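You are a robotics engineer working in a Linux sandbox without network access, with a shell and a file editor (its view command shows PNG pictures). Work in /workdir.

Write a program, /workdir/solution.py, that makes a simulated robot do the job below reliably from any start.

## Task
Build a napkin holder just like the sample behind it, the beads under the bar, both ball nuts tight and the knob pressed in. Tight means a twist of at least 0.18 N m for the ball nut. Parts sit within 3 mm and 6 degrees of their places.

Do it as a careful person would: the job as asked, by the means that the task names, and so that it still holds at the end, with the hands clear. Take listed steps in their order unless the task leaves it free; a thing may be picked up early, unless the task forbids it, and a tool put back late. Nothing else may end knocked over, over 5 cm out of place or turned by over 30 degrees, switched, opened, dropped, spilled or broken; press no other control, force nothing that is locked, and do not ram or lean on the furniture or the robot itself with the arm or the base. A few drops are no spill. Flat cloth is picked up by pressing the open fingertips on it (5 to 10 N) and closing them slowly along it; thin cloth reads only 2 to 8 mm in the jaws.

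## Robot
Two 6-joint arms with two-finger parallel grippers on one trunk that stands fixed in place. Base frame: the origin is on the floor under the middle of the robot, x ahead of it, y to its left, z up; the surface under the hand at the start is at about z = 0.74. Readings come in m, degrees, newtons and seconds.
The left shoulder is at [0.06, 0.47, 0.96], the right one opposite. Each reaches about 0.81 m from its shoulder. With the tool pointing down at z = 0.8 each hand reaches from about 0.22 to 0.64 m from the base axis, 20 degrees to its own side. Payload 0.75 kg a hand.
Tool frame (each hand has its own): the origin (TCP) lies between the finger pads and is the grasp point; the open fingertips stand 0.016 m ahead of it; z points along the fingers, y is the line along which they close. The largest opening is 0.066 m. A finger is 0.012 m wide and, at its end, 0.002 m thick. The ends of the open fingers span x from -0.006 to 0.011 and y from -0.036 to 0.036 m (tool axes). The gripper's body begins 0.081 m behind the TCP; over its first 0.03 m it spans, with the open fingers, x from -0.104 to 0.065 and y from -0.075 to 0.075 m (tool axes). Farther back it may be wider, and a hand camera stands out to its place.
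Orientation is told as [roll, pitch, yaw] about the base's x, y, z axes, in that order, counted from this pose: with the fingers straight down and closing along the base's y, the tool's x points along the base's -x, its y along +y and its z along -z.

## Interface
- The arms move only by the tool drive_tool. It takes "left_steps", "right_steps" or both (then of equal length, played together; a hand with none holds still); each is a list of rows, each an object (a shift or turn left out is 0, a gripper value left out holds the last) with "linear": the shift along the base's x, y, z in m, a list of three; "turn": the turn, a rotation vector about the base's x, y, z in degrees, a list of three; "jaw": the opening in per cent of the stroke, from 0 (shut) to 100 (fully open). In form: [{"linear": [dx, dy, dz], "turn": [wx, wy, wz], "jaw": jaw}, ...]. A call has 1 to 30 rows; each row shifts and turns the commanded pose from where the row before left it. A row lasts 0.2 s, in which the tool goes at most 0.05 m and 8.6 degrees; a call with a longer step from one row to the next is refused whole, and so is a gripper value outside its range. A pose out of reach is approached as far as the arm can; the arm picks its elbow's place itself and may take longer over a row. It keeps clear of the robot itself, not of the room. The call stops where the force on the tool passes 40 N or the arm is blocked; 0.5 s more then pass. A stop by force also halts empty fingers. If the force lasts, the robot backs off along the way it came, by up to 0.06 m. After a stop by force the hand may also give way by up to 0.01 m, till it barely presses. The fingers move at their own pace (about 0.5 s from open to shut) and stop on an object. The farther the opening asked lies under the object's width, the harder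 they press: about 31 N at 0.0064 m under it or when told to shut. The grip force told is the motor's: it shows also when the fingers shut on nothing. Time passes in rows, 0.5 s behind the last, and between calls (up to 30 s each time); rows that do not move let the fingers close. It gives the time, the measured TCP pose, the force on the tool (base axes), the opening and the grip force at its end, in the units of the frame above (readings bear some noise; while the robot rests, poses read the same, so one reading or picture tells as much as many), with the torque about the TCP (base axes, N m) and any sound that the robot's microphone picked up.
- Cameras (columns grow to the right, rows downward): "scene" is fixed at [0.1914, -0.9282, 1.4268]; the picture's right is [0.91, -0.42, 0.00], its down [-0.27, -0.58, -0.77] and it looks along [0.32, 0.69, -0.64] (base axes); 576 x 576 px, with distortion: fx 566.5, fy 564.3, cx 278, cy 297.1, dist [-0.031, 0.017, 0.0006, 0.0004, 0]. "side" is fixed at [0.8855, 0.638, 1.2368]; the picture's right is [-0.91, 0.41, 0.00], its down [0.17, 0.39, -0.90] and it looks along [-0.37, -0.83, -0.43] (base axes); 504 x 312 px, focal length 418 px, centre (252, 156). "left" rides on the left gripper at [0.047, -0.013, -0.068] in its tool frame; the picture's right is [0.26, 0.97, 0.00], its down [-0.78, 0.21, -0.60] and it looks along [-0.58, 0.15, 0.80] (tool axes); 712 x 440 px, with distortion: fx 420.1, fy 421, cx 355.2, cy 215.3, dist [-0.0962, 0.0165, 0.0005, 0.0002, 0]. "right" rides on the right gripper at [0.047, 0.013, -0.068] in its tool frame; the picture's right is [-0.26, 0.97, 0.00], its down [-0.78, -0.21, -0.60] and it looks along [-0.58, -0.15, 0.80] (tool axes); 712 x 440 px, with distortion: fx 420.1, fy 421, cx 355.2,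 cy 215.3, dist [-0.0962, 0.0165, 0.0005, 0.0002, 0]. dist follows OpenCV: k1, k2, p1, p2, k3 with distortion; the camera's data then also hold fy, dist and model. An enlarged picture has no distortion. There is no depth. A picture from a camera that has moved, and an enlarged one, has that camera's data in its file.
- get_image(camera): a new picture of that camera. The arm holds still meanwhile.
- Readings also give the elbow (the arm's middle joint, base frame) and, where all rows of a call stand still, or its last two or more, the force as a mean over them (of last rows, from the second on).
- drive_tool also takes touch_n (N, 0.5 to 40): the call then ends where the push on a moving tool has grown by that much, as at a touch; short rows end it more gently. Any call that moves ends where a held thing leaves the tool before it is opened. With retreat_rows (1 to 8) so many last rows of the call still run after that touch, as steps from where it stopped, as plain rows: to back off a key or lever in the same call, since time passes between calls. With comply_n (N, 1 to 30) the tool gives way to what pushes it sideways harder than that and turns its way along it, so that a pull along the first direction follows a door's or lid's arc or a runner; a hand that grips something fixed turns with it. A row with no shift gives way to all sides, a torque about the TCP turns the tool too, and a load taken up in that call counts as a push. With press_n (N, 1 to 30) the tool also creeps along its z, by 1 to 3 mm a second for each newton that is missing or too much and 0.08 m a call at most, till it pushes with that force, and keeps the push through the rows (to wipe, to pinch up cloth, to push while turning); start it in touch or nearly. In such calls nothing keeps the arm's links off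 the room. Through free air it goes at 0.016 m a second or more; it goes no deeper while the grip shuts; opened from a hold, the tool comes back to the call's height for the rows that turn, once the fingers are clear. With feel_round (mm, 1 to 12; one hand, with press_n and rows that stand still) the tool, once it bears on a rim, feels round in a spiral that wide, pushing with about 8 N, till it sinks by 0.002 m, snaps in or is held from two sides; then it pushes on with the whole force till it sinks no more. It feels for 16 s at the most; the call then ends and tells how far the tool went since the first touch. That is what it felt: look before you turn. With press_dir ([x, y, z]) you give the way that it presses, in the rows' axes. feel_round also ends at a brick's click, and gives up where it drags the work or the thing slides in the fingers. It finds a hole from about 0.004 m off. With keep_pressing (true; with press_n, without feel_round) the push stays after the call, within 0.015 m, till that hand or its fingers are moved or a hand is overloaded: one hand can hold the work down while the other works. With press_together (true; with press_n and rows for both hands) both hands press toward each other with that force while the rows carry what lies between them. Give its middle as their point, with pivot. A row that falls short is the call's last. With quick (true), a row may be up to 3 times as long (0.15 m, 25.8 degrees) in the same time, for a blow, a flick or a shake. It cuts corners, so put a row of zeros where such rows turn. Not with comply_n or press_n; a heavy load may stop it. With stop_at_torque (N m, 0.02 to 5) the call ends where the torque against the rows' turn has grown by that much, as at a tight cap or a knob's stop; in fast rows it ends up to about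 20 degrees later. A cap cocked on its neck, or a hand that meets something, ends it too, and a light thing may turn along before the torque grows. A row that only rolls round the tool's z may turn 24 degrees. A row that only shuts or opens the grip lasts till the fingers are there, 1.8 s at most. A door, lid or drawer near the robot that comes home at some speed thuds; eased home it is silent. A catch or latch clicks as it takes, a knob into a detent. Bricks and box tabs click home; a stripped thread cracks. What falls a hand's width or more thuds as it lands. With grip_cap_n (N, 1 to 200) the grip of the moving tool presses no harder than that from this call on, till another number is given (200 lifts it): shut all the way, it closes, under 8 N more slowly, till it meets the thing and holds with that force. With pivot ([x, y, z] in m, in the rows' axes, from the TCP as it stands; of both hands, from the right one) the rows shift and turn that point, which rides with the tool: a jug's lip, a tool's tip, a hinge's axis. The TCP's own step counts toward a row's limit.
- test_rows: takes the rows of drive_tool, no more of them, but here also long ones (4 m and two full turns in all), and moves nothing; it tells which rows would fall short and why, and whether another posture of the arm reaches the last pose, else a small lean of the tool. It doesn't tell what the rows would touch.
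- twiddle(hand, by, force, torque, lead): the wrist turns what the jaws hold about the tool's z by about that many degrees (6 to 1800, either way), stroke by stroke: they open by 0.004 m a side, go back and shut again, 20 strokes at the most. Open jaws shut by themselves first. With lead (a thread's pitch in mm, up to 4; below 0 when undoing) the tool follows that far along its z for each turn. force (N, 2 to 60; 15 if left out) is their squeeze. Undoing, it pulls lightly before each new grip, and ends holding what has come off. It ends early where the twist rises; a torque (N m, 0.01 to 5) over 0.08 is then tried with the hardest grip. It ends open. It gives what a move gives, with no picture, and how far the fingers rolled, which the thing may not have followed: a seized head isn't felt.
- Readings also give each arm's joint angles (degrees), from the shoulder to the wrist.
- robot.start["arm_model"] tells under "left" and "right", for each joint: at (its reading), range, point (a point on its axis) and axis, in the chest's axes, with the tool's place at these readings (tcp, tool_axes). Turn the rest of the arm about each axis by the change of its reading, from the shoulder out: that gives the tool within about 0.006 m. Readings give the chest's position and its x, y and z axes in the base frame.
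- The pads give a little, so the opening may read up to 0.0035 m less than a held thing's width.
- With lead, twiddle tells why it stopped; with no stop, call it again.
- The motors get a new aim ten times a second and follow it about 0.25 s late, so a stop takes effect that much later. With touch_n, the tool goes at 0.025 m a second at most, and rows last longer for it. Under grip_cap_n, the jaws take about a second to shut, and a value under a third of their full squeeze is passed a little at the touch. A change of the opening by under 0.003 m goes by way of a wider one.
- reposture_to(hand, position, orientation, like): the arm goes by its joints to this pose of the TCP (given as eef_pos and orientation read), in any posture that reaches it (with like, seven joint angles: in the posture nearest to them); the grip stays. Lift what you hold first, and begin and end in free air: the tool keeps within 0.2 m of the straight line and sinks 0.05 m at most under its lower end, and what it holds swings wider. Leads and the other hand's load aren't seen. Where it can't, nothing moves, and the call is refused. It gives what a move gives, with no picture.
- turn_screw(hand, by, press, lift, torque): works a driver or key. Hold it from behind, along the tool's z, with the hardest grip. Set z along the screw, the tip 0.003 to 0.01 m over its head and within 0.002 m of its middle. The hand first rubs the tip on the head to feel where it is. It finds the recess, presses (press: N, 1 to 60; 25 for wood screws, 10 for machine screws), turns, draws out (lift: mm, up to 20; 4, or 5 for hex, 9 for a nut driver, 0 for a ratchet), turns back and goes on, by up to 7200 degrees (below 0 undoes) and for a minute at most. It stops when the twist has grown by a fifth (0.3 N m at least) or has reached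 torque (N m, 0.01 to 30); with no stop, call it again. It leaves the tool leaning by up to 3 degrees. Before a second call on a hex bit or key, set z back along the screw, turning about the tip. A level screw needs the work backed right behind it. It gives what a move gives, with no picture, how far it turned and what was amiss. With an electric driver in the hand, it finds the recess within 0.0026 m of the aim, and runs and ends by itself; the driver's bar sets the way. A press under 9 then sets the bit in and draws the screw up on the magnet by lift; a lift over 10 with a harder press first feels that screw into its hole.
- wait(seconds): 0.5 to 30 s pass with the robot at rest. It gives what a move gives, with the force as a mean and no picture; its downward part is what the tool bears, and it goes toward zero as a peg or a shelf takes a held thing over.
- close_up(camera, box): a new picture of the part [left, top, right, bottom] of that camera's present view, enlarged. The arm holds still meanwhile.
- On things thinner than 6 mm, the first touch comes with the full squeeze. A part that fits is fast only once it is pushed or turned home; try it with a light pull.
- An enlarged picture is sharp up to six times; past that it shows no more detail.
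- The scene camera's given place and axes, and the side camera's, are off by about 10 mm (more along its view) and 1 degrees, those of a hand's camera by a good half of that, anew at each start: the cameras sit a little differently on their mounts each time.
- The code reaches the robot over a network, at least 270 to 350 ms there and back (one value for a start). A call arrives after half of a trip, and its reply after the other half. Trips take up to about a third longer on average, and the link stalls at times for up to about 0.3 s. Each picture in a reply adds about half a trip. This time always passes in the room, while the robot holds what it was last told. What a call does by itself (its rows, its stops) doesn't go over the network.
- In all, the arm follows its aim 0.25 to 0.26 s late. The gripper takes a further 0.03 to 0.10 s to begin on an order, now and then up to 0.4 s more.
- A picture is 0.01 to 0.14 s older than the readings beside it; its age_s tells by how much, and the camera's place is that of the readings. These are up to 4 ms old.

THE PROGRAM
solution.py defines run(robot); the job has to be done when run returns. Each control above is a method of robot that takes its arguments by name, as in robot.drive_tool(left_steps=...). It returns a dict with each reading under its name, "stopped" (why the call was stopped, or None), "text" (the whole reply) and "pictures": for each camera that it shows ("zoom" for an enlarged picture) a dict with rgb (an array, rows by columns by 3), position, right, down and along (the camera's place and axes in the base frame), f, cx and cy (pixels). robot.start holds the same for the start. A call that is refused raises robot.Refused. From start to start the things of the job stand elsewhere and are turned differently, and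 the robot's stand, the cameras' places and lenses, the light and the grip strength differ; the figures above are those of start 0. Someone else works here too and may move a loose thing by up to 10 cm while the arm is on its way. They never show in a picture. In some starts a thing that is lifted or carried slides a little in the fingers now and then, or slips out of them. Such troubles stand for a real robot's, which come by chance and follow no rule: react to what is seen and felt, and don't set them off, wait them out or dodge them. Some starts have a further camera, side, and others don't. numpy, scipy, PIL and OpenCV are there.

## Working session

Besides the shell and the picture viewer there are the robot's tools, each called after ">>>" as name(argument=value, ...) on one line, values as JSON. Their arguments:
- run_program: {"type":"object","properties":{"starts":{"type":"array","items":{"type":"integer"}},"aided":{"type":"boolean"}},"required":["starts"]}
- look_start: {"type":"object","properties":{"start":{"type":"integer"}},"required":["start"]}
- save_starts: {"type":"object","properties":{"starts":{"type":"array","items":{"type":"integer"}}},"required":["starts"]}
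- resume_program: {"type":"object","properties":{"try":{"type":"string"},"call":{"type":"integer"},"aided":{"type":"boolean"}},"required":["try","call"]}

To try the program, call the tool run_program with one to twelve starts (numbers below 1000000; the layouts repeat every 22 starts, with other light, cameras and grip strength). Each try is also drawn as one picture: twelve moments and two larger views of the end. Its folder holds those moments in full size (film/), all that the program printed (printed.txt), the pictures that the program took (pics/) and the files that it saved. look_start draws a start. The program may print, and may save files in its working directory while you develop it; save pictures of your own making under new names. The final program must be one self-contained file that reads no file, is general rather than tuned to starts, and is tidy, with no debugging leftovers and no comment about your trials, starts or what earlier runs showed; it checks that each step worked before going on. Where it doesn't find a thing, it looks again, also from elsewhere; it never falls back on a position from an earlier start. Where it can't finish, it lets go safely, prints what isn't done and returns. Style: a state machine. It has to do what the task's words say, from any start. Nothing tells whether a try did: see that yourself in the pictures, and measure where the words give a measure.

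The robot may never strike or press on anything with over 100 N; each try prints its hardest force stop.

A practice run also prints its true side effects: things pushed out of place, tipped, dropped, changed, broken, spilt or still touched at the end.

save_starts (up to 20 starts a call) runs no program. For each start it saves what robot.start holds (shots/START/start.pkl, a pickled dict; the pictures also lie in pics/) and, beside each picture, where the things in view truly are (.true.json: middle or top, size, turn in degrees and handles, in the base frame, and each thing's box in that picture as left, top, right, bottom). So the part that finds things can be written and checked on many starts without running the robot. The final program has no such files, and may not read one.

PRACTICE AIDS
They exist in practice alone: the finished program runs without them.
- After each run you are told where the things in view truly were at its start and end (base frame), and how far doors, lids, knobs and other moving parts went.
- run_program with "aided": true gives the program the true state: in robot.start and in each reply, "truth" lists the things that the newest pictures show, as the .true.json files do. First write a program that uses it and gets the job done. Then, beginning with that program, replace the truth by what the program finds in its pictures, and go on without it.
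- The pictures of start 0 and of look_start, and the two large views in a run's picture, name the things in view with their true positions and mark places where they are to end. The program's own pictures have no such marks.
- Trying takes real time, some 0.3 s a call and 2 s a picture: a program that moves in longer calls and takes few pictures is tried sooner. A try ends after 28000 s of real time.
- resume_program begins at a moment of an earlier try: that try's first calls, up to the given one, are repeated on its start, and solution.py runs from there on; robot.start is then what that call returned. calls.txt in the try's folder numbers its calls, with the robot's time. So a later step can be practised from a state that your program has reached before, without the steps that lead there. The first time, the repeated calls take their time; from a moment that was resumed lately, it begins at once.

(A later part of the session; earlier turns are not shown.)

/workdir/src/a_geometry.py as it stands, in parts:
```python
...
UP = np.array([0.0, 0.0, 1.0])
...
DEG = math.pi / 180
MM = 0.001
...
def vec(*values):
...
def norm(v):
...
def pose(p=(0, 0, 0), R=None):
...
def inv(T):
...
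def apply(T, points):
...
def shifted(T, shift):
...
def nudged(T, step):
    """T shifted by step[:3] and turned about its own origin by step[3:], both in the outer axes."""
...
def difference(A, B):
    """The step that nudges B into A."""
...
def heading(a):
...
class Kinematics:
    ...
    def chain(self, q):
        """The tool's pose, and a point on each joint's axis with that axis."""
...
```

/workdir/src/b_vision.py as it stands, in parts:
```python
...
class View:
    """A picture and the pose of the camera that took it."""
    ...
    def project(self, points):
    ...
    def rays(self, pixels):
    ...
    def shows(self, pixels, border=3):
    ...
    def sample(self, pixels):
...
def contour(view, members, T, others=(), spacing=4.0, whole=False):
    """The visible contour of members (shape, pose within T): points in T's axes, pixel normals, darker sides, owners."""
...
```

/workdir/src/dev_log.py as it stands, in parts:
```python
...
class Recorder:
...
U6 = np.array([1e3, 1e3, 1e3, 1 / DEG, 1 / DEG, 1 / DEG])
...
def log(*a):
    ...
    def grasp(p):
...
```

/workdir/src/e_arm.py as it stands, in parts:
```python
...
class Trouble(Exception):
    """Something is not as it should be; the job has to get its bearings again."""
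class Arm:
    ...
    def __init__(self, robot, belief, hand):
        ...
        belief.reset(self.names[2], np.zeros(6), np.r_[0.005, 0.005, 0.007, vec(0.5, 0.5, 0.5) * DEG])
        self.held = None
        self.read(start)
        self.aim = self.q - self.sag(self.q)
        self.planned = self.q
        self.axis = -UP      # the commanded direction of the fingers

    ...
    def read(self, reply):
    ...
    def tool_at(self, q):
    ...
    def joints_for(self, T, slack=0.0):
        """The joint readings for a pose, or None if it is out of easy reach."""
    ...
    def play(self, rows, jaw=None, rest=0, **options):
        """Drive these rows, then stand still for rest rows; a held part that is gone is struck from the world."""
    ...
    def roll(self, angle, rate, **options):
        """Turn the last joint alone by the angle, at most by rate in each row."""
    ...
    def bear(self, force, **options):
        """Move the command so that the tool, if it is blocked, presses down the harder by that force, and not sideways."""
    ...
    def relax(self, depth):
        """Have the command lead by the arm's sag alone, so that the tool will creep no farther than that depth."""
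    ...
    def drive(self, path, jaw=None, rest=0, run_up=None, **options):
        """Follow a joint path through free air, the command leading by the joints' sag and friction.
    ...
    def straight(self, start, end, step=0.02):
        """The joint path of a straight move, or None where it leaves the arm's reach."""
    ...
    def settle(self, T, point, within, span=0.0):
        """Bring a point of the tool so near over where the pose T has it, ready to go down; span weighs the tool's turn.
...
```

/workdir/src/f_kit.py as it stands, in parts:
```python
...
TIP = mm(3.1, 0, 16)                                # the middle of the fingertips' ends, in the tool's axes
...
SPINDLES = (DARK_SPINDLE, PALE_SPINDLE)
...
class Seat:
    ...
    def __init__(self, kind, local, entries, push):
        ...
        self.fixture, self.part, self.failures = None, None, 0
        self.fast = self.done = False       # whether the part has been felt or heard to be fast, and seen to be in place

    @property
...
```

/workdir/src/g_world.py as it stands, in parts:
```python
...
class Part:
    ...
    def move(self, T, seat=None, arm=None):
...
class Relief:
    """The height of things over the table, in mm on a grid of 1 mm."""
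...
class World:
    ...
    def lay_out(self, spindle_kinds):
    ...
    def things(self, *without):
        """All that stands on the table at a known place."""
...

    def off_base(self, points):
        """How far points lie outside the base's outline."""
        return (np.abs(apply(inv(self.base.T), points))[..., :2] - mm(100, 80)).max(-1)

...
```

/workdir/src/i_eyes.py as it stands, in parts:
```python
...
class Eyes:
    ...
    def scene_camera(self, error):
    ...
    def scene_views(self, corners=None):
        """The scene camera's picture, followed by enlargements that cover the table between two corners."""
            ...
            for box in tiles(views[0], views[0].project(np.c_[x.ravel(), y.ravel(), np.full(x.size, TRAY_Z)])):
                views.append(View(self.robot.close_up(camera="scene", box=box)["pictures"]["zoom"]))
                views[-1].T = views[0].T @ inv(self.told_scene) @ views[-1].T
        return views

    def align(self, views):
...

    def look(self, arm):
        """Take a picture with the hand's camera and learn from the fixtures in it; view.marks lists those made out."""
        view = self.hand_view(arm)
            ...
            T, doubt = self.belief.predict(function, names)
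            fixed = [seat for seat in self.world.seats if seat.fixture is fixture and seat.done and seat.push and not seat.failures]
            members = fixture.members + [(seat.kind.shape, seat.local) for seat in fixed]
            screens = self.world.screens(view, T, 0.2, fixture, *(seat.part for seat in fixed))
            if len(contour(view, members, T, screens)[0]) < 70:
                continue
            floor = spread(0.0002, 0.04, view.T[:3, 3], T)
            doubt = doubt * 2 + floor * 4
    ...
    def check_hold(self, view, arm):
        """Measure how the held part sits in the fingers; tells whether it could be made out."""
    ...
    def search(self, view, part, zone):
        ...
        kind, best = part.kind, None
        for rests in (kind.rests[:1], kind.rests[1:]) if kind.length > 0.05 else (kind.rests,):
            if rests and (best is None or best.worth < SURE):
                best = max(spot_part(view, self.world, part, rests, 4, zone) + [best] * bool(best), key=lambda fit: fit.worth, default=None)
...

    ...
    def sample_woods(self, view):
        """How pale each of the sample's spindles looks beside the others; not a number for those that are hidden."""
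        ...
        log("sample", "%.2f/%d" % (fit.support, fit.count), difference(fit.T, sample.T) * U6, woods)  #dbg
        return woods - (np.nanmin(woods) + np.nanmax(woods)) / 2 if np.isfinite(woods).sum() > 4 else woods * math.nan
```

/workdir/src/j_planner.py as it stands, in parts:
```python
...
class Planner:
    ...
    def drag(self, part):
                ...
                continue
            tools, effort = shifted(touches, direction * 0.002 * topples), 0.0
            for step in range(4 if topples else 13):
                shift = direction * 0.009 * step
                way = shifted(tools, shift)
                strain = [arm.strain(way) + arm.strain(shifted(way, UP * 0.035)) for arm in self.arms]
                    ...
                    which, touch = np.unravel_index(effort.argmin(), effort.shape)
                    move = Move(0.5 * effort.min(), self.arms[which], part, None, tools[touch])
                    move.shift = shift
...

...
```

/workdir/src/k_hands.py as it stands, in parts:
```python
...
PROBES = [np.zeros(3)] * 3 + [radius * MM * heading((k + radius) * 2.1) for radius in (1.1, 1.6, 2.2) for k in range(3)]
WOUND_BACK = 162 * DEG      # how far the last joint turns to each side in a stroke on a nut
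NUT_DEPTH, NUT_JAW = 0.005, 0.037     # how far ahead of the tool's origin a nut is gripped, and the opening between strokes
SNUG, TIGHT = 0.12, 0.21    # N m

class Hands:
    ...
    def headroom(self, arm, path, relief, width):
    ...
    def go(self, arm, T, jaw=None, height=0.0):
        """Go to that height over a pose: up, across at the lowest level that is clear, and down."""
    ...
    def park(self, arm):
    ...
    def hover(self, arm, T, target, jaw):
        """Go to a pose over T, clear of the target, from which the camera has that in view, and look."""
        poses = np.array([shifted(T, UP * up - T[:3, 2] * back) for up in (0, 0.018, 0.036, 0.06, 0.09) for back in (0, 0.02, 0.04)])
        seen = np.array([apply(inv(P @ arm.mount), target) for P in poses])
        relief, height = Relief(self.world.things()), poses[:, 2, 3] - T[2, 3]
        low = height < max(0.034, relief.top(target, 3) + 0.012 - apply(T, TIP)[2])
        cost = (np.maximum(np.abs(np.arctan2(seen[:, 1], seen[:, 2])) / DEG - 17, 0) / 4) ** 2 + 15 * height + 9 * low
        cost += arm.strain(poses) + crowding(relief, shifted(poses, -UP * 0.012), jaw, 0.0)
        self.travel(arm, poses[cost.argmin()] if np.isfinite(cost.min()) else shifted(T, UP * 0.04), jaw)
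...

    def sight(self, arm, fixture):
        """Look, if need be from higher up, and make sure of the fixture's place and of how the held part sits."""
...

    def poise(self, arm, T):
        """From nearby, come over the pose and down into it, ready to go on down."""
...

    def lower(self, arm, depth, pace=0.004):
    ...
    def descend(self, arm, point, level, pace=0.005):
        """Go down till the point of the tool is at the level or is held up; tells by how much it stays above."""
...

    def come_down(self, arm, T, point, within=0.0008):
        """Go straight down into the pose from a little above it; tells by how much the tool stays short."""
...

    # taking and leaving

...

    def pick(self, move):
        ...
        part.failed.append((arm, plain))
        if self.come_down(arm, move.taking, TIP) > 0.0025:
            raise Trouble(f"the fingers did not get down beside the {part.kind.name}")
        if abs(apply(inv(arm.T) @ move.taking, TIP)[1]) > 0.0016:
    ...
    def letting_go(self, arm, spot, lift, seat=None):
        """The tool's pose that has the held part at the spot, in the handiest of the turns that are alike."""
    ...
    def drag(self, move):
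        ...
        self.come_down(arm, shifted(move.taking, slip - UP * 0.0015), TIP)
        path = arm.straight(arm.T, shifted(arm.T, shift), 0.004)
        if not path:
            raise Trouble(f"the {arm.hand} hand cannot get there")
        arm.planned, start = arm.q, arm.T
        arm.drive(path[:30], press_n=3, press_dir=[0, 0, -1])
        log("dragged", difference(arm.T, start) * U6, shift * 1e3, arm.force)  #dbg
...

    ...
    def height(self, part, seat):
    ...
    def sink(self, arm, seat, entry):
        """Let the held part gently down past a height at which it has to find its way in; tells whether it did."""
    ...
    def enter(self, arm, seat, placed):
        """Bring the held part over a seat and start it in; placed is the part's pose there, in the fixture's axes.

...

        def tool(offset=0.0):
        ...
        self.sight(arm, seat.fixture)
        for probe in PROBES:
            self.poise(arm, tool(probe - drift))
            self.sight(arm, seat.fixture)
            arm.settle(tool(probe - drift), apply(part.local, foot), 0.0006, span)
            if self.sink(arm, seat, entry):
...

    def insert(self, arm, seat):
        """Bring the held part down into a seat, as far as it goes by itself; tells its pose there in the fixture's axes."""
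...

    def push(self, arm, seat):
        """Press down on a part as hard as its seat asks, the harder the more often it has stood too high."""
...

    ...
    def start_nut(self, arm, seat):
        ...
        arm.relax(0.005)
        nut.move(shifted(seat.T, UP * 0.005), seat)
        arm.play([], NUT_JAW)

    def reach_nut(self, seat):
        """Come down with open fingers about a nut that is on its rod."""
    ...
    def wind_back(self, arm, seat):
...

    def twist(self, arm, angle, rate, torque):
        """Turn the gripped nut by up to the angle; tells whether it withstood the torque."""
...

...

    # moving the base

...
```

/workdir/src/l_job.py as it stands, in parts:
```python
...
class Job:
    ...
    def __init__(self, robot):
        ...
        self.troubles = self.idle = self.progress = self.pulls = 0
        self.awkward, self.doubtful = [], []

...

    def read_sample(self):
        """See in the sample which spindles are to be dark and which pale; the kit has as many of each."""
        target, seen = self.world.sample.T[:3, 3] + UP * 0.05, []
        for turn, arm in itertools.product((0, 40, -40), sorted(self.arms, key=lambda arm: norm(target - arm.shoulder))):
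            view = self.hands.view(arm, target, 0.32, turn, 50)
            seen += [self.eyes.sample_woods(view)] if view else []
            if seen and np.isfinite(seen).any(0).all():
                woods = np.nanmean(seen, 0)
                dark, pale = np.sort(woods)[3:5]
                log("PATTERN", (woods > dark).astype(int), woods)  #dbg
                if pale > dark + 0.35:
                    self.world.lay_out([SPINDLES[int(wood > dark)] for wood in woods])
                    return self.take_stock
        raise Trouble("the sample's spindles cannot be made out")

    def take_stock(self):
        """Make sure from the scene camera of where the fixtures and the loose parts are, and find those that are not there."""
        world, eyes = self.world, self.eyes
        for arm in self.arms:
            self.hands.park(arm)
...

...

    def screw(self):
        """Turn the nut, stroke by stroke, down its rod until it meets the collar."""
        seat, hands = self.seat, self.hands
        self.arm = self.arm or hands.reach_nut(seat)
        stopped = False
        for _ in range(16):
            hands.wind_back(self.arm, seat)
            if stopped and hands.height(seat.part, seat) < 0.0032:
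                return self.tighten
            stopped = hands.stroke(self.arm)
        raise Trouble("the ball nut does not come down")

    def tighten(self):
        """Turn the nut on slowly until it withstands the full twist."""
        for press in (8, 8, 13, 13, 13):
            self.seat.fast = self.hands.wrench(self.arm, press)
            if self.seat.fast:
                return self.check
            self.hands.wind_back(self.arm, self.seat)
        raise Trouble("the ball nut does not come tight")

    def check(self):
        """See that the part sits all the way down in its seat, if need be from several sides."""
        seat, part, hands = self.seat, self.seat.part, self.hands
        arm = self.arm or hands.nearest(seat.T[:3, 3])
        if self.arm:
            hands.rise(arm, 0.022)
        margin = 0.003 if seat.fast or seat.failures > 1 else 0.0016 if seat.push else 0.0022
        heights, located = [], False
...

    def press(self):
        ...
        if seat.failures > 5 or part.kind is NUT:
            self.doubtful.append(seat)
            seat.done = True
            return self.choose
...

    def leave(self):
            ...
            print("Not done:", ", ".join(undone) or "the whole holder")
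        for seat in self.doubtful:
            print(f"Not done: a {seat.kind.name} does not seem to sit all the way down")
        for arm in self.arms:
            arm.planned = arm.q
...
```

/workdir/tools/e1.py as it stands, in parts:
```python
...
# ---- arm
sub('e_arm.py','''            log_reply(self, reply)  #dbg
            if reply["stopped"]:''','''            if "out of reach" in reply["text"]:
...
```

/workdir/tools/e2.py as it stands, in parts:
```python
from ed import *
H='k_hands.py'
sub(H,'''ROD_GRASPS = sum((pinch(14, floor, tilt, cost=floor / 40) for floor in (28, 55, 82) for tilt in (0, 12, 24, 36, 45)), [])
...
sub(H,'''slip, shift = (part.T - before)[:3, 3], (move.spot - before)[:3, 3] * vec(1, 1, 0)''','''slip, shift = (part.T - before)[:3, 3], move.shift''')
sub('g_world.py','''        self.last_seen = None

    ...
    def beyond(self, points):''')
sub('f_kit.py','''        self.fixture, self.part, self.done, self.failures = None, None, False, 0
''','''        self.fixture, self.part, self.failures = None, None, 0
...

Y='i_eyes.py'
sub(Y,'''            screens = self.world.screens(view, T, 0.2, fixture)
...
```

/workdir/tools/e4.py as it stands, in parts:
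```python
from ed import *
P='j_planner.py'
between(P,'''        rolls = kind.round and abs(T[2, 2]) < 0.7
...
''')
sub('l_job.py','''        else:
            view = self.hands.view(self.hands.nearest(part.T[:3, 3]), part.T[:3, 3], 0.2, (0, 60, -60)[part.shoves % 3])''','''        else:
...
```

```bash
cd /workdir/tools; cat > /tmp/ed1.py <<'EOF'
from ed import *
# sample
sub('i_eyes.py', '''                views.append(View(self.robot.close_up(camera="scene", box=box)["pictures"]["zoom"]))
                views[-1].T = views[0].T @ inv(self.told_scene) @ views[-1].T
        return views
''', '''                views.append(self.enlarged(box))
        return views

    def enlarged(self, box):
        view = View(self.robot.close_up(camera="scene", box=box)["pictures"]["zoom"])
        view.T = self.scene_camera(self.belief["scene"]) @ inv(self.told_scene) @ view.T
        return view

    def scene_close_up(self, point):
        """An enlargement of the scene camera's picture about a point."""
        view = self.scene_views()[0]
        middle = np.clip(view.project(point)[0], 80, (view.width - 80, view.height - 80))
        return self.enlarged([int(edge) for edge in (*(middle - 80), *(middle + 80))])
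''')
between('l_job.py','    def read_sample(self):','    def take_stock(self):','''    def read_sample(self):
        """See in the sample which spindles are to be dark and which pale; a hidden one is like its fellow in the other row."""
        target, seen = self.world.sample.T[:3, 3] + UP * 0.05, []
        for arm in self.arms:
            self.hands.park(arm)
        closer = (self.hands.view(arm, target, distance, turn, 50)
                  for distance, turn, arm in itertools.product((0.32, 0.44), (40, -40), self.arms))
        for view in filter(None, itertools.chain([self.eyes.scene_close_up(target)], closer)):
            seen.append(self.eyes.sample_woods(view))
            woods = np.ma.masked_invalid(seen).mean(0).filled(math.nan)
            woods = np.where(np.isnan(woods), np.roll(woods, 4), woods)
            dark, pale = np.sort(woods)[3:5]
            log("PATTERN", (woods > dark).astype(int), woods)  #dbg
            if np.isfinite(woods).all() and pale > dark + 0.35:
                self.world.lay_out([SPINDLES[int(wood > dark)] for wood in woods])
                return self.take_stock
        raise Trouble("the sample's spindles cannot be made out")

''')
sub('i_eyes.py','np.isfinite(woods).sum() > 4 else','np.isfinite(woods).sum() > 3 else')
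# sight
sub('i_eyes.py','''            fixed = [seat for seat in self.world.seats if seat.fixture is fixture and seat.done and seat.push and not seat.failures]
            members = fixture.members + [(seat.kind.shape, seat.local) for seat in fixed]
            screens = self.world.screens(view, T, 0.2, fixture, *(seat.part for seat in fixed))
            if len(contour(view, members, T, screens)[0]) < 70:
                continue
''','''            if self.outline_shown(view, fixture, view.T) < 70:
                continue
            members, screens = self.world.landmarks(view, fixture)
''')
sub('i_eyes.py','''    def look(self, arm):
''','''    def outline_shown(self, view, fixture, T):
        """How many points of a fixture's outline the view would show if its camera stood at T."""
        view = copy.copy(view)
        view.T = T
        members, screens = self.world.landmarks(view, fixture)
        return len(contour(view, members, fixture.T, screens)[0])

    def look(self, arm):
''')
sub('g_world.py','''    def off_base(self, points):
''','''    def landmarks(self, view, fixture):
        """The shapes by which a fixture is known, the parts pressed into it included, and those that may hide them."""
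        fixed = [seat for seat in self.seats if seat.fixture is fixture and seat.done and seat.push and not seat.failures]
        return (fixture.members + [(seat.kind.shape, seat.local) for seat in fixed],
                self.screens(view, fixture.T, 0.2, fixture, *(seat.part for seat in fixed)))

    def off_base(self, points):
''')
between('k_hands.py','    def sight(self, arm, fixture):','    def poise(self','''    def sight(self, arm, fixture, insist=True):
        """Make sure of how the held part sits and of the fixture's place, if need be from nearby where more of that shows."""
        eyes, start = self.eyes, arm.tool_at(arm.planned)
        view = eyes.look(arm)
        if arm.held:
            eyes.check_hold(view, arm)
            if arm.width < arm.held.grasp.width - 0.0036:
                raise Trouble(f"the {arm.held.kind.name} has slid in the fingers")
        if fixture in view.marks or not insist and eyes.outline_shown(view, fixture, view.T) < 150:
            return
        relief, gaze, choices = Relief(self.world.things()), view.rays(view.centre - (0, 0.35 * view.f[1]))[0], []
        for up, share in itertools.product((0.03, 0.06, 0.1), (0, 0.25, 0.5, 0.75, 1)):
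            offset = (fixture.T - view.T)[:3, 3] - UP * up
            shift = UP * up + share * (offset - gaze * offset[2] / min(gaze[2], -0.4)) * vec(1, 1, 0)
            q = arm.joints_for(shifted(start, shift))
            if q is not None and self.headroom(arm, [q], relief, arm.width) > 0.004:
                shown = eyes.outline_shown(view, fixture, shifted(view.T, shift))
                choices.append((1000 * norm(shift) - min(shown, 220), shifted(start, shift)))
        for _, T in sorted(choices, key=lambda choice: choice[0])[:6:2]:
            self.go(arm, T)
            if fixture in eyes.look(arm).marks:
                return self.go(arm, start, height=0.008)
        raise Trouble(f"the {fixture.name} is not where it was")

''')
sub('k_hands.py','''        for probe in PROBES:
            self.poise(arm, tool(probe - drift))
            self.sight(arm, seat.fixture)
''','''        for attempt, probe in enumerate(PROBES):
            self.poise(arm, tool(probe - drift))
            self.sight(arm, seat.fixture, attempt % 3 == 2)
''')
# hover
sub('k_hands.py','''        poses = np.array([shifted(T, UP * up - T[:3, 2] * back) for up in (0, 0.018, 0.036, 0.06, 0.09) for back in (0, 0.02, 0.04)])
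''','''        poses = np.array([shifted(T, UP * up - T[:3, 2] * back + T[:3, 0] * vec(1, 1, 0) * aside)
                          for up in (0, 0.018, 0.036, 0.06, 0.09) for back in (0, 0.02, 0.04) for aside in (0, 0.025, 0.05)])
''')
sub('k_hands.py','''** 2 + 15 * height + 9 * low
''','''** 2 + 9 * low
        cost += 15 * np.linalg.norm((poses - T)[:, :3, 3], axis=1)
''')
# tall parts
between('k_hands.py','    def come_down(self','    # taking and leaving','''    def come_down(self, arm, T, point, within=0.0008, clear=0.0):
        """Go straight down into the pose from above it, where the tool is clear; tells by how much the tool stays short."""
        self.poise(arm, shifted(T, UP * max(clear, 0.02)))
        if clear > 0.02:
            arm.settle(shifted(T, UP * clear), point, 0.002)
            self.lower(arm, clear - 0.02, 0.007)
        arm.settle(shifted(T, UP * 0.02), point, within)
        short = self.descend(arm, point, apply(T, point)[2])
        log("down", difference(arm.T @ pose(point), T @ pose(point)) * U6, arm.force)  #dbg
        return short

''')
sub('k_hands.py','''        if self.come_down(arm, move.taking, TIP) > 0.0025:
''','''        clear = apply(part.T, part.kind.bulk)[:, 2].max() + 0.008 - apply(move.taking, TIP)[2]
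        if self.come_down(arm, move.taking, TIP, clear=clear * (clear > 0.024)) > 0.0025:
''')
# drag
sub('k_hands.py','''shifted(arm.T, shift), 0.004)
        if not path:''','''shifted(arm.T, shift), 0.005)
        if not path:''')
sub('k_hands.py','arm.drive(path[:30], press_n=3','arm.drive([arm.q] * 7 + path[:23], press_n=3')
sub('j_planner.py','''            tools, effort = shifted(touches, direction * 0.002 * topples), 0.0
''','''            effort = 0.0
''')
sub('j_planner.py','way = shifted(tools, shift)','way = shifted(touches, shift)')
sub('j_planner.py','part, None, tools[touch])','part, None, touches[touch])')
# rail
between('k_hands.py','    def insert(self','    def push(self','''    def thread(self, arm, seat, entry):
        """Bring the held part on down past a further height; where it is caught, lift it and try again a little to one side."""
        start = shifted(arm.T, -UP * 0.003)
        outward = math.atan2(*(start[:3, 3] - arm.shoulder)[1::-1])
        for attempt in range(8):
            self.descend(arm, arm.held.local[:3, 3], seat.T[2, 3] + entry + 0.004, 0.006)
            log("second", (arm.held.T - shifted(seat.T, UP * entry))[:3, 3] * 1e3, arm.force)  #dbg
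            if self.sink(arm, seat, entry):
                return
            probe = np.r_[1.5 * MM * heading(outward + 2.4 * attempt), UP * (attempt // 2) * (-1) ** attempt * 0.7 * DEG]
            arm.planned = arm.q
            arm.drive(arm.straight(arm.T, nudged(start, probe), 0.003) or [], rest=1)
        raise Trouble(f"the {arm.held.kind.name} does not go over the spindles")

    def insert(self, arm, seat):
        """Bring the held part down into a seat, as far as it goes by itself; tells its pose there in the fixture's axes."""
        part = arm.held
        placed = inv(seat.fixture.T) @ self.letting_go(arm, seat.T, seat.entries[0] + 0.005, seat) @ part.local
        self.enter(arm, seat, placed)
        for entry in seat.entries[1:]:
            self.thread(arm, seat, entry)
        self.descend(arm, part.local[:3, 3], seat.T[2, 3], 0.007 if seat.entries[-1] > 0.02 else 0.003)
        log("in", difference(part.T, seat.fixture.T @ placed) * U6, arm.force)  #dbg
        return placed

''')
# rests one by one
sub('i_eyes.py','''        for rests in (kind.rests[:1], kind.rests[1:]) if kind.length > 0.05 else (kind.rests,):
''','''        for rests in (kind.rests[:1], kind.rests[1:]):
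''')
# nuts
between('k_hands.py','    def twist(self','    # moving the base','''    def grip_nut(self, arm):
        arm.play([], 0.0)
        if abs(arm.width - 0.023) > 0.003:
            arm.play([], NUT_JAW)
            raise Trouble("the fingers did not close on the ball nut")

    def stroke(self, arm, rate):
        """Grip the nut, spin it and let it go; tells whether it met resistance."""
        self.grip_nut(arm)
        stop = arm.roll(2 * WOUND_BACK, rate, stop_at_torque=0.1)["stopped"]
        log("twist", bool(stop), "q6 %.0f" % (arm.q[5] / DEG), arm.moment, arm.force, "w %.1f" % (arm.width * 1e3))  #dbg
        snug = bool(stop) or arm.moment[2] > 0.16
        if not snug:
            arm.idling.append(arm.moment[2])
        arm.play([], NUT_JAW)
        return snug

    def wrench(self, arm, press):
        """Twist the nut on in small steps, pressing so that the base stays; tells what twist it has surely withstood.

        Readings are noisy, so the fewer of them agree on a twist, the more is taken off it."""
        self.grip_nut(arm)
        arm.bear(press)
        readings, twist = [], 0.0
        while len(readings) < 14 and twist < TIGHT + 0.02 * (len(readings) < 10):
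            arm.roll(3 * DEG, 1.5 * DEG)
            readings.append(arm.moment[2] - np.mean(arm.idling))
            twist = max([twist] + [np.mean(readings[-n:]) - 0.045 / math.sqrt(n) for n in range(2, len(readings) + 1)])
        log("WRENCH", press, "%.3f idle %.3f grip %.1f" % (twist, np.mean(arm.idling), arm.squeeze), np.array(readings), arm.force)  #dbg
        arm.bear(-press)
        arm.play([], NUT_JAW)
        arm.relax(0.0)
        return twist

''')
sub('k_hands.py','SNUG, TIGHT = 0.12, 0.21    # N m','TIGHT = 0.18                # N m')
sub('e_arm.py','''        self.held = None
        self.read(start)
''','''        self.held = None
        self.idling = [0.06, 0.06]      # torques that the last joint has needed to turn freely, in N m
        self.read(start)
''')
between('l_job.py','    def screw(self):','    def check(self):','''    def screw(self):
        """Turn the nut, stroke by stroke, down its rod until it meets the collar; the last strokes are slower."""
        seat, hands = self.seat, self.hands
        self.arm = self.arm or hands.reach_nut(seat)
        for _ in range(16):
            hands.wind_back(self.arm, seat)
            if seat.snug:
                return self.tighten
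            seat.snug = hands.stroke(self.arm, (11 if hands.height(seat.part, seat) < 0.0035 else 20) * DEG)
        raise Trouble("the ball nut does not come down")

    def tighten(self):
        """Turn the nut on slowly until it withstands the full twist; if the fingers slip, they press down less."""
        seat, twists = self.seat, []
        for press in (6, 6, 3, 3, 0, 0):
            twists.append(self.hands.wrench(self.arm, press))
            seat.fast = twists[-1] >= TIGHT
            if seat.fast:
                return self.check
            if len(twists) > 1 and max(twists) < 0.04:
                seat.snug = False
                return self.screw
            self.hands.wind_back(self.arm, seat)
        self.doubts.append(f"a ball nut slips in the fingers at {max(twists):.2f} N m")
        seat.fast = True
        return self.check

''')
sub('l_job.py','self.awkward, self.doubtful = [], []','self.awkward, self.doubts = [], []')
sub('l_job.py','            self.doubtful.append(seat)\n','            self.doubts.append(f"a {part.kind.name} does not seem to sit all the way down")\n')
sub('l_job.py','''        for seat in self.doubtful:
            print(f"Not done: a {seat.kind.name} does not seem to sit all the way down")
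''','''        for doubt in self.doubts:
            print("Not done:", doubt)
''')
sub('f_kit.py','''        self.fast = self.done = False       # whether the part has been felt or heard to be fast, and seen to be in place
''','''        self.snug = self.fast = False       # whether the part has been felt to meet its stop, and felt or heard to be fast
        self.done = False                   # whether it has been seen to be in place
''')
sub('k_hands.py','''        nut.move(shifted(seat.T, UP * 0.005), seat)
''','''        nut.move(shifted(seat.T, UP * 0.005), seat)
        seat.snug = False
''')
EOF
PYTHONPATH=. python3 /tmp/ed1.py; grep -n "lever" ../src/*.py | head; grep -n "def nudged" -A5 ../src/a_geometry.py; cat t_mock.py | head -70
```

```text
../src/b_vision.py:419:def lever(start, end):
../src/b_vision.py:427:    return lever(start, end) @ covariance @ lever(start, end).T
../src/j_planner.py:301:            lever_arm = np.einsum("nij,nj->ni", poses[parent, :3, :3], RODS[rod])
../src/j_planner.py:302:            grip = poses[parent, :3, 3] + lever_arm + steps[step]
../src/j_planner.py:303:            turn = np.cross(lever_arm, steps[step])[:, 2] / (0.11 ** 2 + ROD_X ** 2)
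86:def nudged(T, step):
87-    """T shifted by step[:3] and turned about its own origin by step[3:], both in the outer axes."""
88-    return pose(T[:3, 3] + step[:3], rot(step[3:]) @ T[:3, :3])
89-
90-
91-def difference(A, B):
# runs the job on a perfect robot without pictures: finds slips of the pen, unreachable poses and missing routes
from t_plan import *
import types,io
from lib import _LOG
class Mock:
    class Refused(Exception): pass
    def __init__(s,start):
        s.start=start; start=dict(start); start.update({h+k:np.zeros(3) for h in('left','right') for k in('_force','_moment')}); s.last=dict(start); s.t=0; s.count=0; s.job=None; s.cmd={}; s.q={}; s.w={'left':.066,'right':.066}
    def note(s,*a): pass
    def drive_tool(s,left_steps=None,right_steps=None,**kw):
        h='left' if left_steps else 'right'; rows=left_steps or right_steps; arm=s.job.arms[h=='right']; K=arm.kinematics
        assert 1<=len(rows)<=30
        T=s.cmd.setdefault(h,s.cmd0[h])
        for r in rows:
            st=np.r_[r.get('linear',[0,0,0]),np.array(r.get('turn',[0,0,0]))*DEG]
            assert norm(st[:3])<=.05 and (norm(st[3:])<=8.6*DEG or (norm(st[:3])==0 and norm(st[3:])<=24*DEG)),st
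            T=nudged(T,st)
            aim=K.inverse(T)
            if np.isnan(aim).any(): print('OUT OF REACH',s.count)
            else:
                q=s.q.setdefault(h,arm.q); free=aim+arm.sag(q); q=s.q[h]=np.clip(q,free-DEAD_BAND,free+DEAD_BAND)
            if 'jaw' in r:
                w=r['jaw']/100*.066
                if w==0: w=s.object(arm)
                s.w[h]=w
        s.cmd[h]=T; q=s.q[h]
        s.t+=len(rows)*.2+.9; s.count+=1; _LOG['t']=s.t
        Tq=K.forward(q); a=np.zeros(7); a[[0,1,3,4,5,6]]=q/DEG*K.signs
        s.last.update({h+'_joint angles':a,h+'_eef_pos':Tq[:3,3],h+'_orientation':Rotation.from_matrix(Tq[:3,:3]@TOOL_DOWN).as_euler('xyz',degrees=True),h+'_gripper_width':s.w[h],'stopped':None,'time':s.t})
        return {k:v for k,v in s.last.items() if k.startswith(('left','right','stopped','time'))}|{'text':'snap'}
    def object(s,arm):
        import inspect
        names=[f.function for f in inspect.stack(0)]
        return .005 if 'pull' in names else 0 if 'poke' in names or 'drag' in names else .023 if 'stroke' in names or 'wrench' in names else (arm.held.grasp.width if arm.held else s.job.move.grasp.width)-.0015
def mock(s,verbose=False):
    rb=Mock(Replay(f'014_start{s}').start); job=Job(rb); rb.job=job; W=job.world; B=job.belief; E=job.eyes
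    rb.cmd0={a.hand:a.kinematics.forward(a.aim) for a in job.arms}
    B.mean,B.covariance,B.slots,parts=pickle.load(open(f'/workdir/exp/world{s}.pkl','rb'))
    W.lay_out([DARK_SPINDLE,PALE_SPINDLE,PALE_SPINDLE,DARK_SPINDLE]*2)
    for p,(T,i) in zip(W.parts,parts): p.move(T,None if i is None else W.stores[i])
    def look(arm): rb.t+=.8; return types.SimpleNamespace(marks=W.fixtures,missed=[])
    def refind(v,p,r):
        if p.seat: p.move(pose(p.seat.T[:3,3],p.T[:3,:3]),p.seat)
        return True
    E.look=look; E.refind=refind; E.check_hold=lambda v,a:True; E.find_parts=lambda *a:None; E.scene_views=lambda *a:None
    def inspect_(v,seat,least=0): seat.part.move(pose(seat.T[:3,3],seat.part.T[:3,:3]),seat); return True
    E.inspect=inspect_; E.confirm=lambda *a:True; E.align=lambda *a:None
    job.hands.twist=lambda *a:True; job.hands.push=lambda arm,seat:setattr(seat,'fast',True)
    def follow(arm,seat): seat.part.move(pose(seat.T[:3,3]),seat); return True
    E.follow_nut=follow
    _LOG['file']=f=io.StringIO(); _LOG['robot']=rb
    globals()['note_state']=lambda job,state:log('STATE',state.__name__)
    import lib; lib.note_state=globals()['note_state']
    t=time.time()
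    try: job.run(job.calibrate)
    finally:
        txt=f.getvalue(); open(f'/tmp/mock{s}.txt','w').write(txt)
    print(s,'time %.0f calls %d cpu %.0f'%(rb.t,rb.count,time.time()-t),'moves',txt.count('MOVE'),'pulls',txt.count('PULLS'),list(dict.fromkeys(l.split('] ',1)[1][:60] for l in txt.split('\n') if 'NO ROUTE' in l or 'TROUBLE' in l or 'LOOSEN' in l or 'DRAG' in l)),file=sys.stderr)
    return job
if __name__=='__main__':
    for s in map(int,sys.argv[1:]): mock(s)
```

```bash
cd /workdir; ls; wc -l src/*.py; cat tools/build.sh; cat tools/t_mock.py
```

```text
bak
exp
pics
runs
shots
solution.py
src
start0
tools
view
   171 src/a_geometry.py
   486 src/b_vision.py
   128 src/c_shapes.py
    73 src/d_calibration.py
   146 src/dev_log.py
   239 src/e_arm.py
   154 src/f_kit.py
   205 src/g_world.py
   121 src/h_finding.py
   282 src/i_eyes.py
   321 src/j_planner.py
   476 src/k_hands.py
   327 src/l_job.py
  3129 total
#!/bin/bash
# build.sh [dev file]: without an argument, the final program
cd /workdir
if [ -z "$1" ]; then cat src/[a-z]_*.py > solution.py; else cat src/[a-z]_*.py src/dev_log.py "$@" > solution.py; fi
python3 -c "import ast;ast.parse(open('/workdir/solution.py').read())"
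# runs the job on a perfect robot without pictures: finds slips of the pen, unreachable poses and missing routes
from t_plan import *
import types,io
from lib import _LOG
class Mock:
    class Refused(Exception): pass
    def __init__(s,start):
        s.start=start; start=dict(start); start.update({h+k:np.zeros(3) for h in('left','right') for k in('_force','_moment')}); s.last=dict(start); s.t=0; s.count=0; s.job=None; s.cmd={}; s.q={}; s.w={'left':.066,'right':.066}
    def note(s,*a): pass
    def drive_tool(s,left_steps=None,right_steps=None,**kw):
        h='left' if left_steps else 'right'; rows=left_steps or right_steps; arm=s.job.arms[h=='right']; K=arm.kinematics
        assert 1<=len(rows)<=30
        T=s.cmd.setdefault(h,s.cmd0[h])
        for r in rows:
            st=np.r_[r.get('linear',[0,0,0]),np.array(r.get('turn',[0,0,0]))*DEG]
            assert norm(st[:3])<=.05 and (norm(st[3:])<=8.6*DEG or (norm(st[:3])==0 and norm(st[3:])<=24*DEG)),st
            T=nudged(T,st)
            aim=K.inverse(T)
            if np.isnan(aim).any(): print('OUT OF REACH',s.count)
            else:
                q=s.q.setdefault(h,arm.q); free=aim+arm.sag(q); q=s.q[h]=np.clip(q,free-DEAD_BAND,free+DEAD_BAND)
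            if 'jaw' in r:
                w=r['jaw']/100*.066
                if w==0: w=s.object(arm)
                s.w[h]=w
        s.cmd[h]=T; q=s.q[h]
        s.t+=len(rows)*.2+.9; s.count+=1; _LOG['t']=s.t
        Tq=K.forward(q); a=np.zeros(7); a[[0,1,3,4,5,6]]=q/DEG*K.signs
        s.last.update({h+'_joint angles':a,h+'_eef_pos':Tq[:3,3],h+'_orientation':Rotation.from_matrix(Tq[:3,:3]@TOOL_DOWN).as_euler('xyz',degrees=True),h+'_gripper_width':s.w[h],'stopped':None,'time':s.t})
        return {k:v for k,v in s.last.items() if k.startswith(('left','right','stopped','time'))}|{'text':'snap'}
    def object(s,arm):
        import inspect
        names=[f.function for f in inspect.stack(0)]
        return .005 if 'pull' in names else 0 if 'poke' in names or 'drag' in names else .023 if 'stroke' in names or 'wrench' in names else (arm.held.grasp.width if arm.held else s.job.move.grasp.width)-.0015
def mock(s,verbose=False):
    rb=Mock(Replay(f'014_start{s}').start); job=Job(rb); rb.job=job; W=job.world; B=job.belief; E=job.eyes
    rb.cmd0={a.hand:a.kinematics.forward(a.aim) for a in job.arms}
    B.mean,B.covariance,B.slots,parts=pickle.load(open(f'/workdir/exp/world{s}.pkl','rb'))
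    W.lay_out([DARK_SPINDLE,PALE_SPINDLE,PALE_SPINDLE,DARK_SPINDLE]*2)
    for p,(T,i) in zip(W.parts,parts): p.move(T,None if i is None else W.stores[i])
    def look(arm): rb.t+=.8; return types.SimpleNamespace(marks=W.fixtures,missed=[])
    def refind(v,p,r):
        if p.seat: p.move(pose(p.seat.T[:3,3],p.T[:3,:3]),p.seat)
        return True
    E.look=look; E.refind=refind; E.check_hold=lambda v,a:True; E.find_parts=lambda *a:None; E.scene_views=lambda *a:None
    def inspect_(v,seat,least=0): seat.part.move(pose(seat.T[:3,3],seat.part.T[:3,:3]),seat); return True
    E.inspect=inspect_; E.confirm=lambda *a:True; E.align=lambda *a:None
    job.hands.twist=lambda *a:True; job.hands.push=lambda arm,seat:setattr(seat,'fast',True)
    def follow(arm,seat): seat.part.move(pose(seat.T[:3,3]),seat); return True
    E.follow_nut=follow
    _LOG['file']=f=io.StringIO(); _LOG['robot']=rb
    globals()['note_state']=lambda job,state:log('STATE',state.__name__)
    import lib; lib.note_state=globals()['note_state']
    t=time.time()
    try: job.run(job.calibrate)
    finally:
        txt=f.getvalue(); open(f'/tmp/mock{s}.txt','w').write(txt)
    print(s,'time %.0f calls %d cpu %.0f'%(rb.t,rb.count,time.time()-t),'moves',txt.count('MOVE'),'pulls',txt.count('PULLS'),list(dict.fromkeys(l.split('] ',1)[1][:60] for l in txt.split('\n') if 'NO ROUTE' in l or 'TROUBLE' in l or 'LOOSEN' in l or 'DRAG' in l)),file=sys.stderr)
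    return job
if __name__=='__main__':
    for s in map(int,sys.argv[1:]): mock(s)
```

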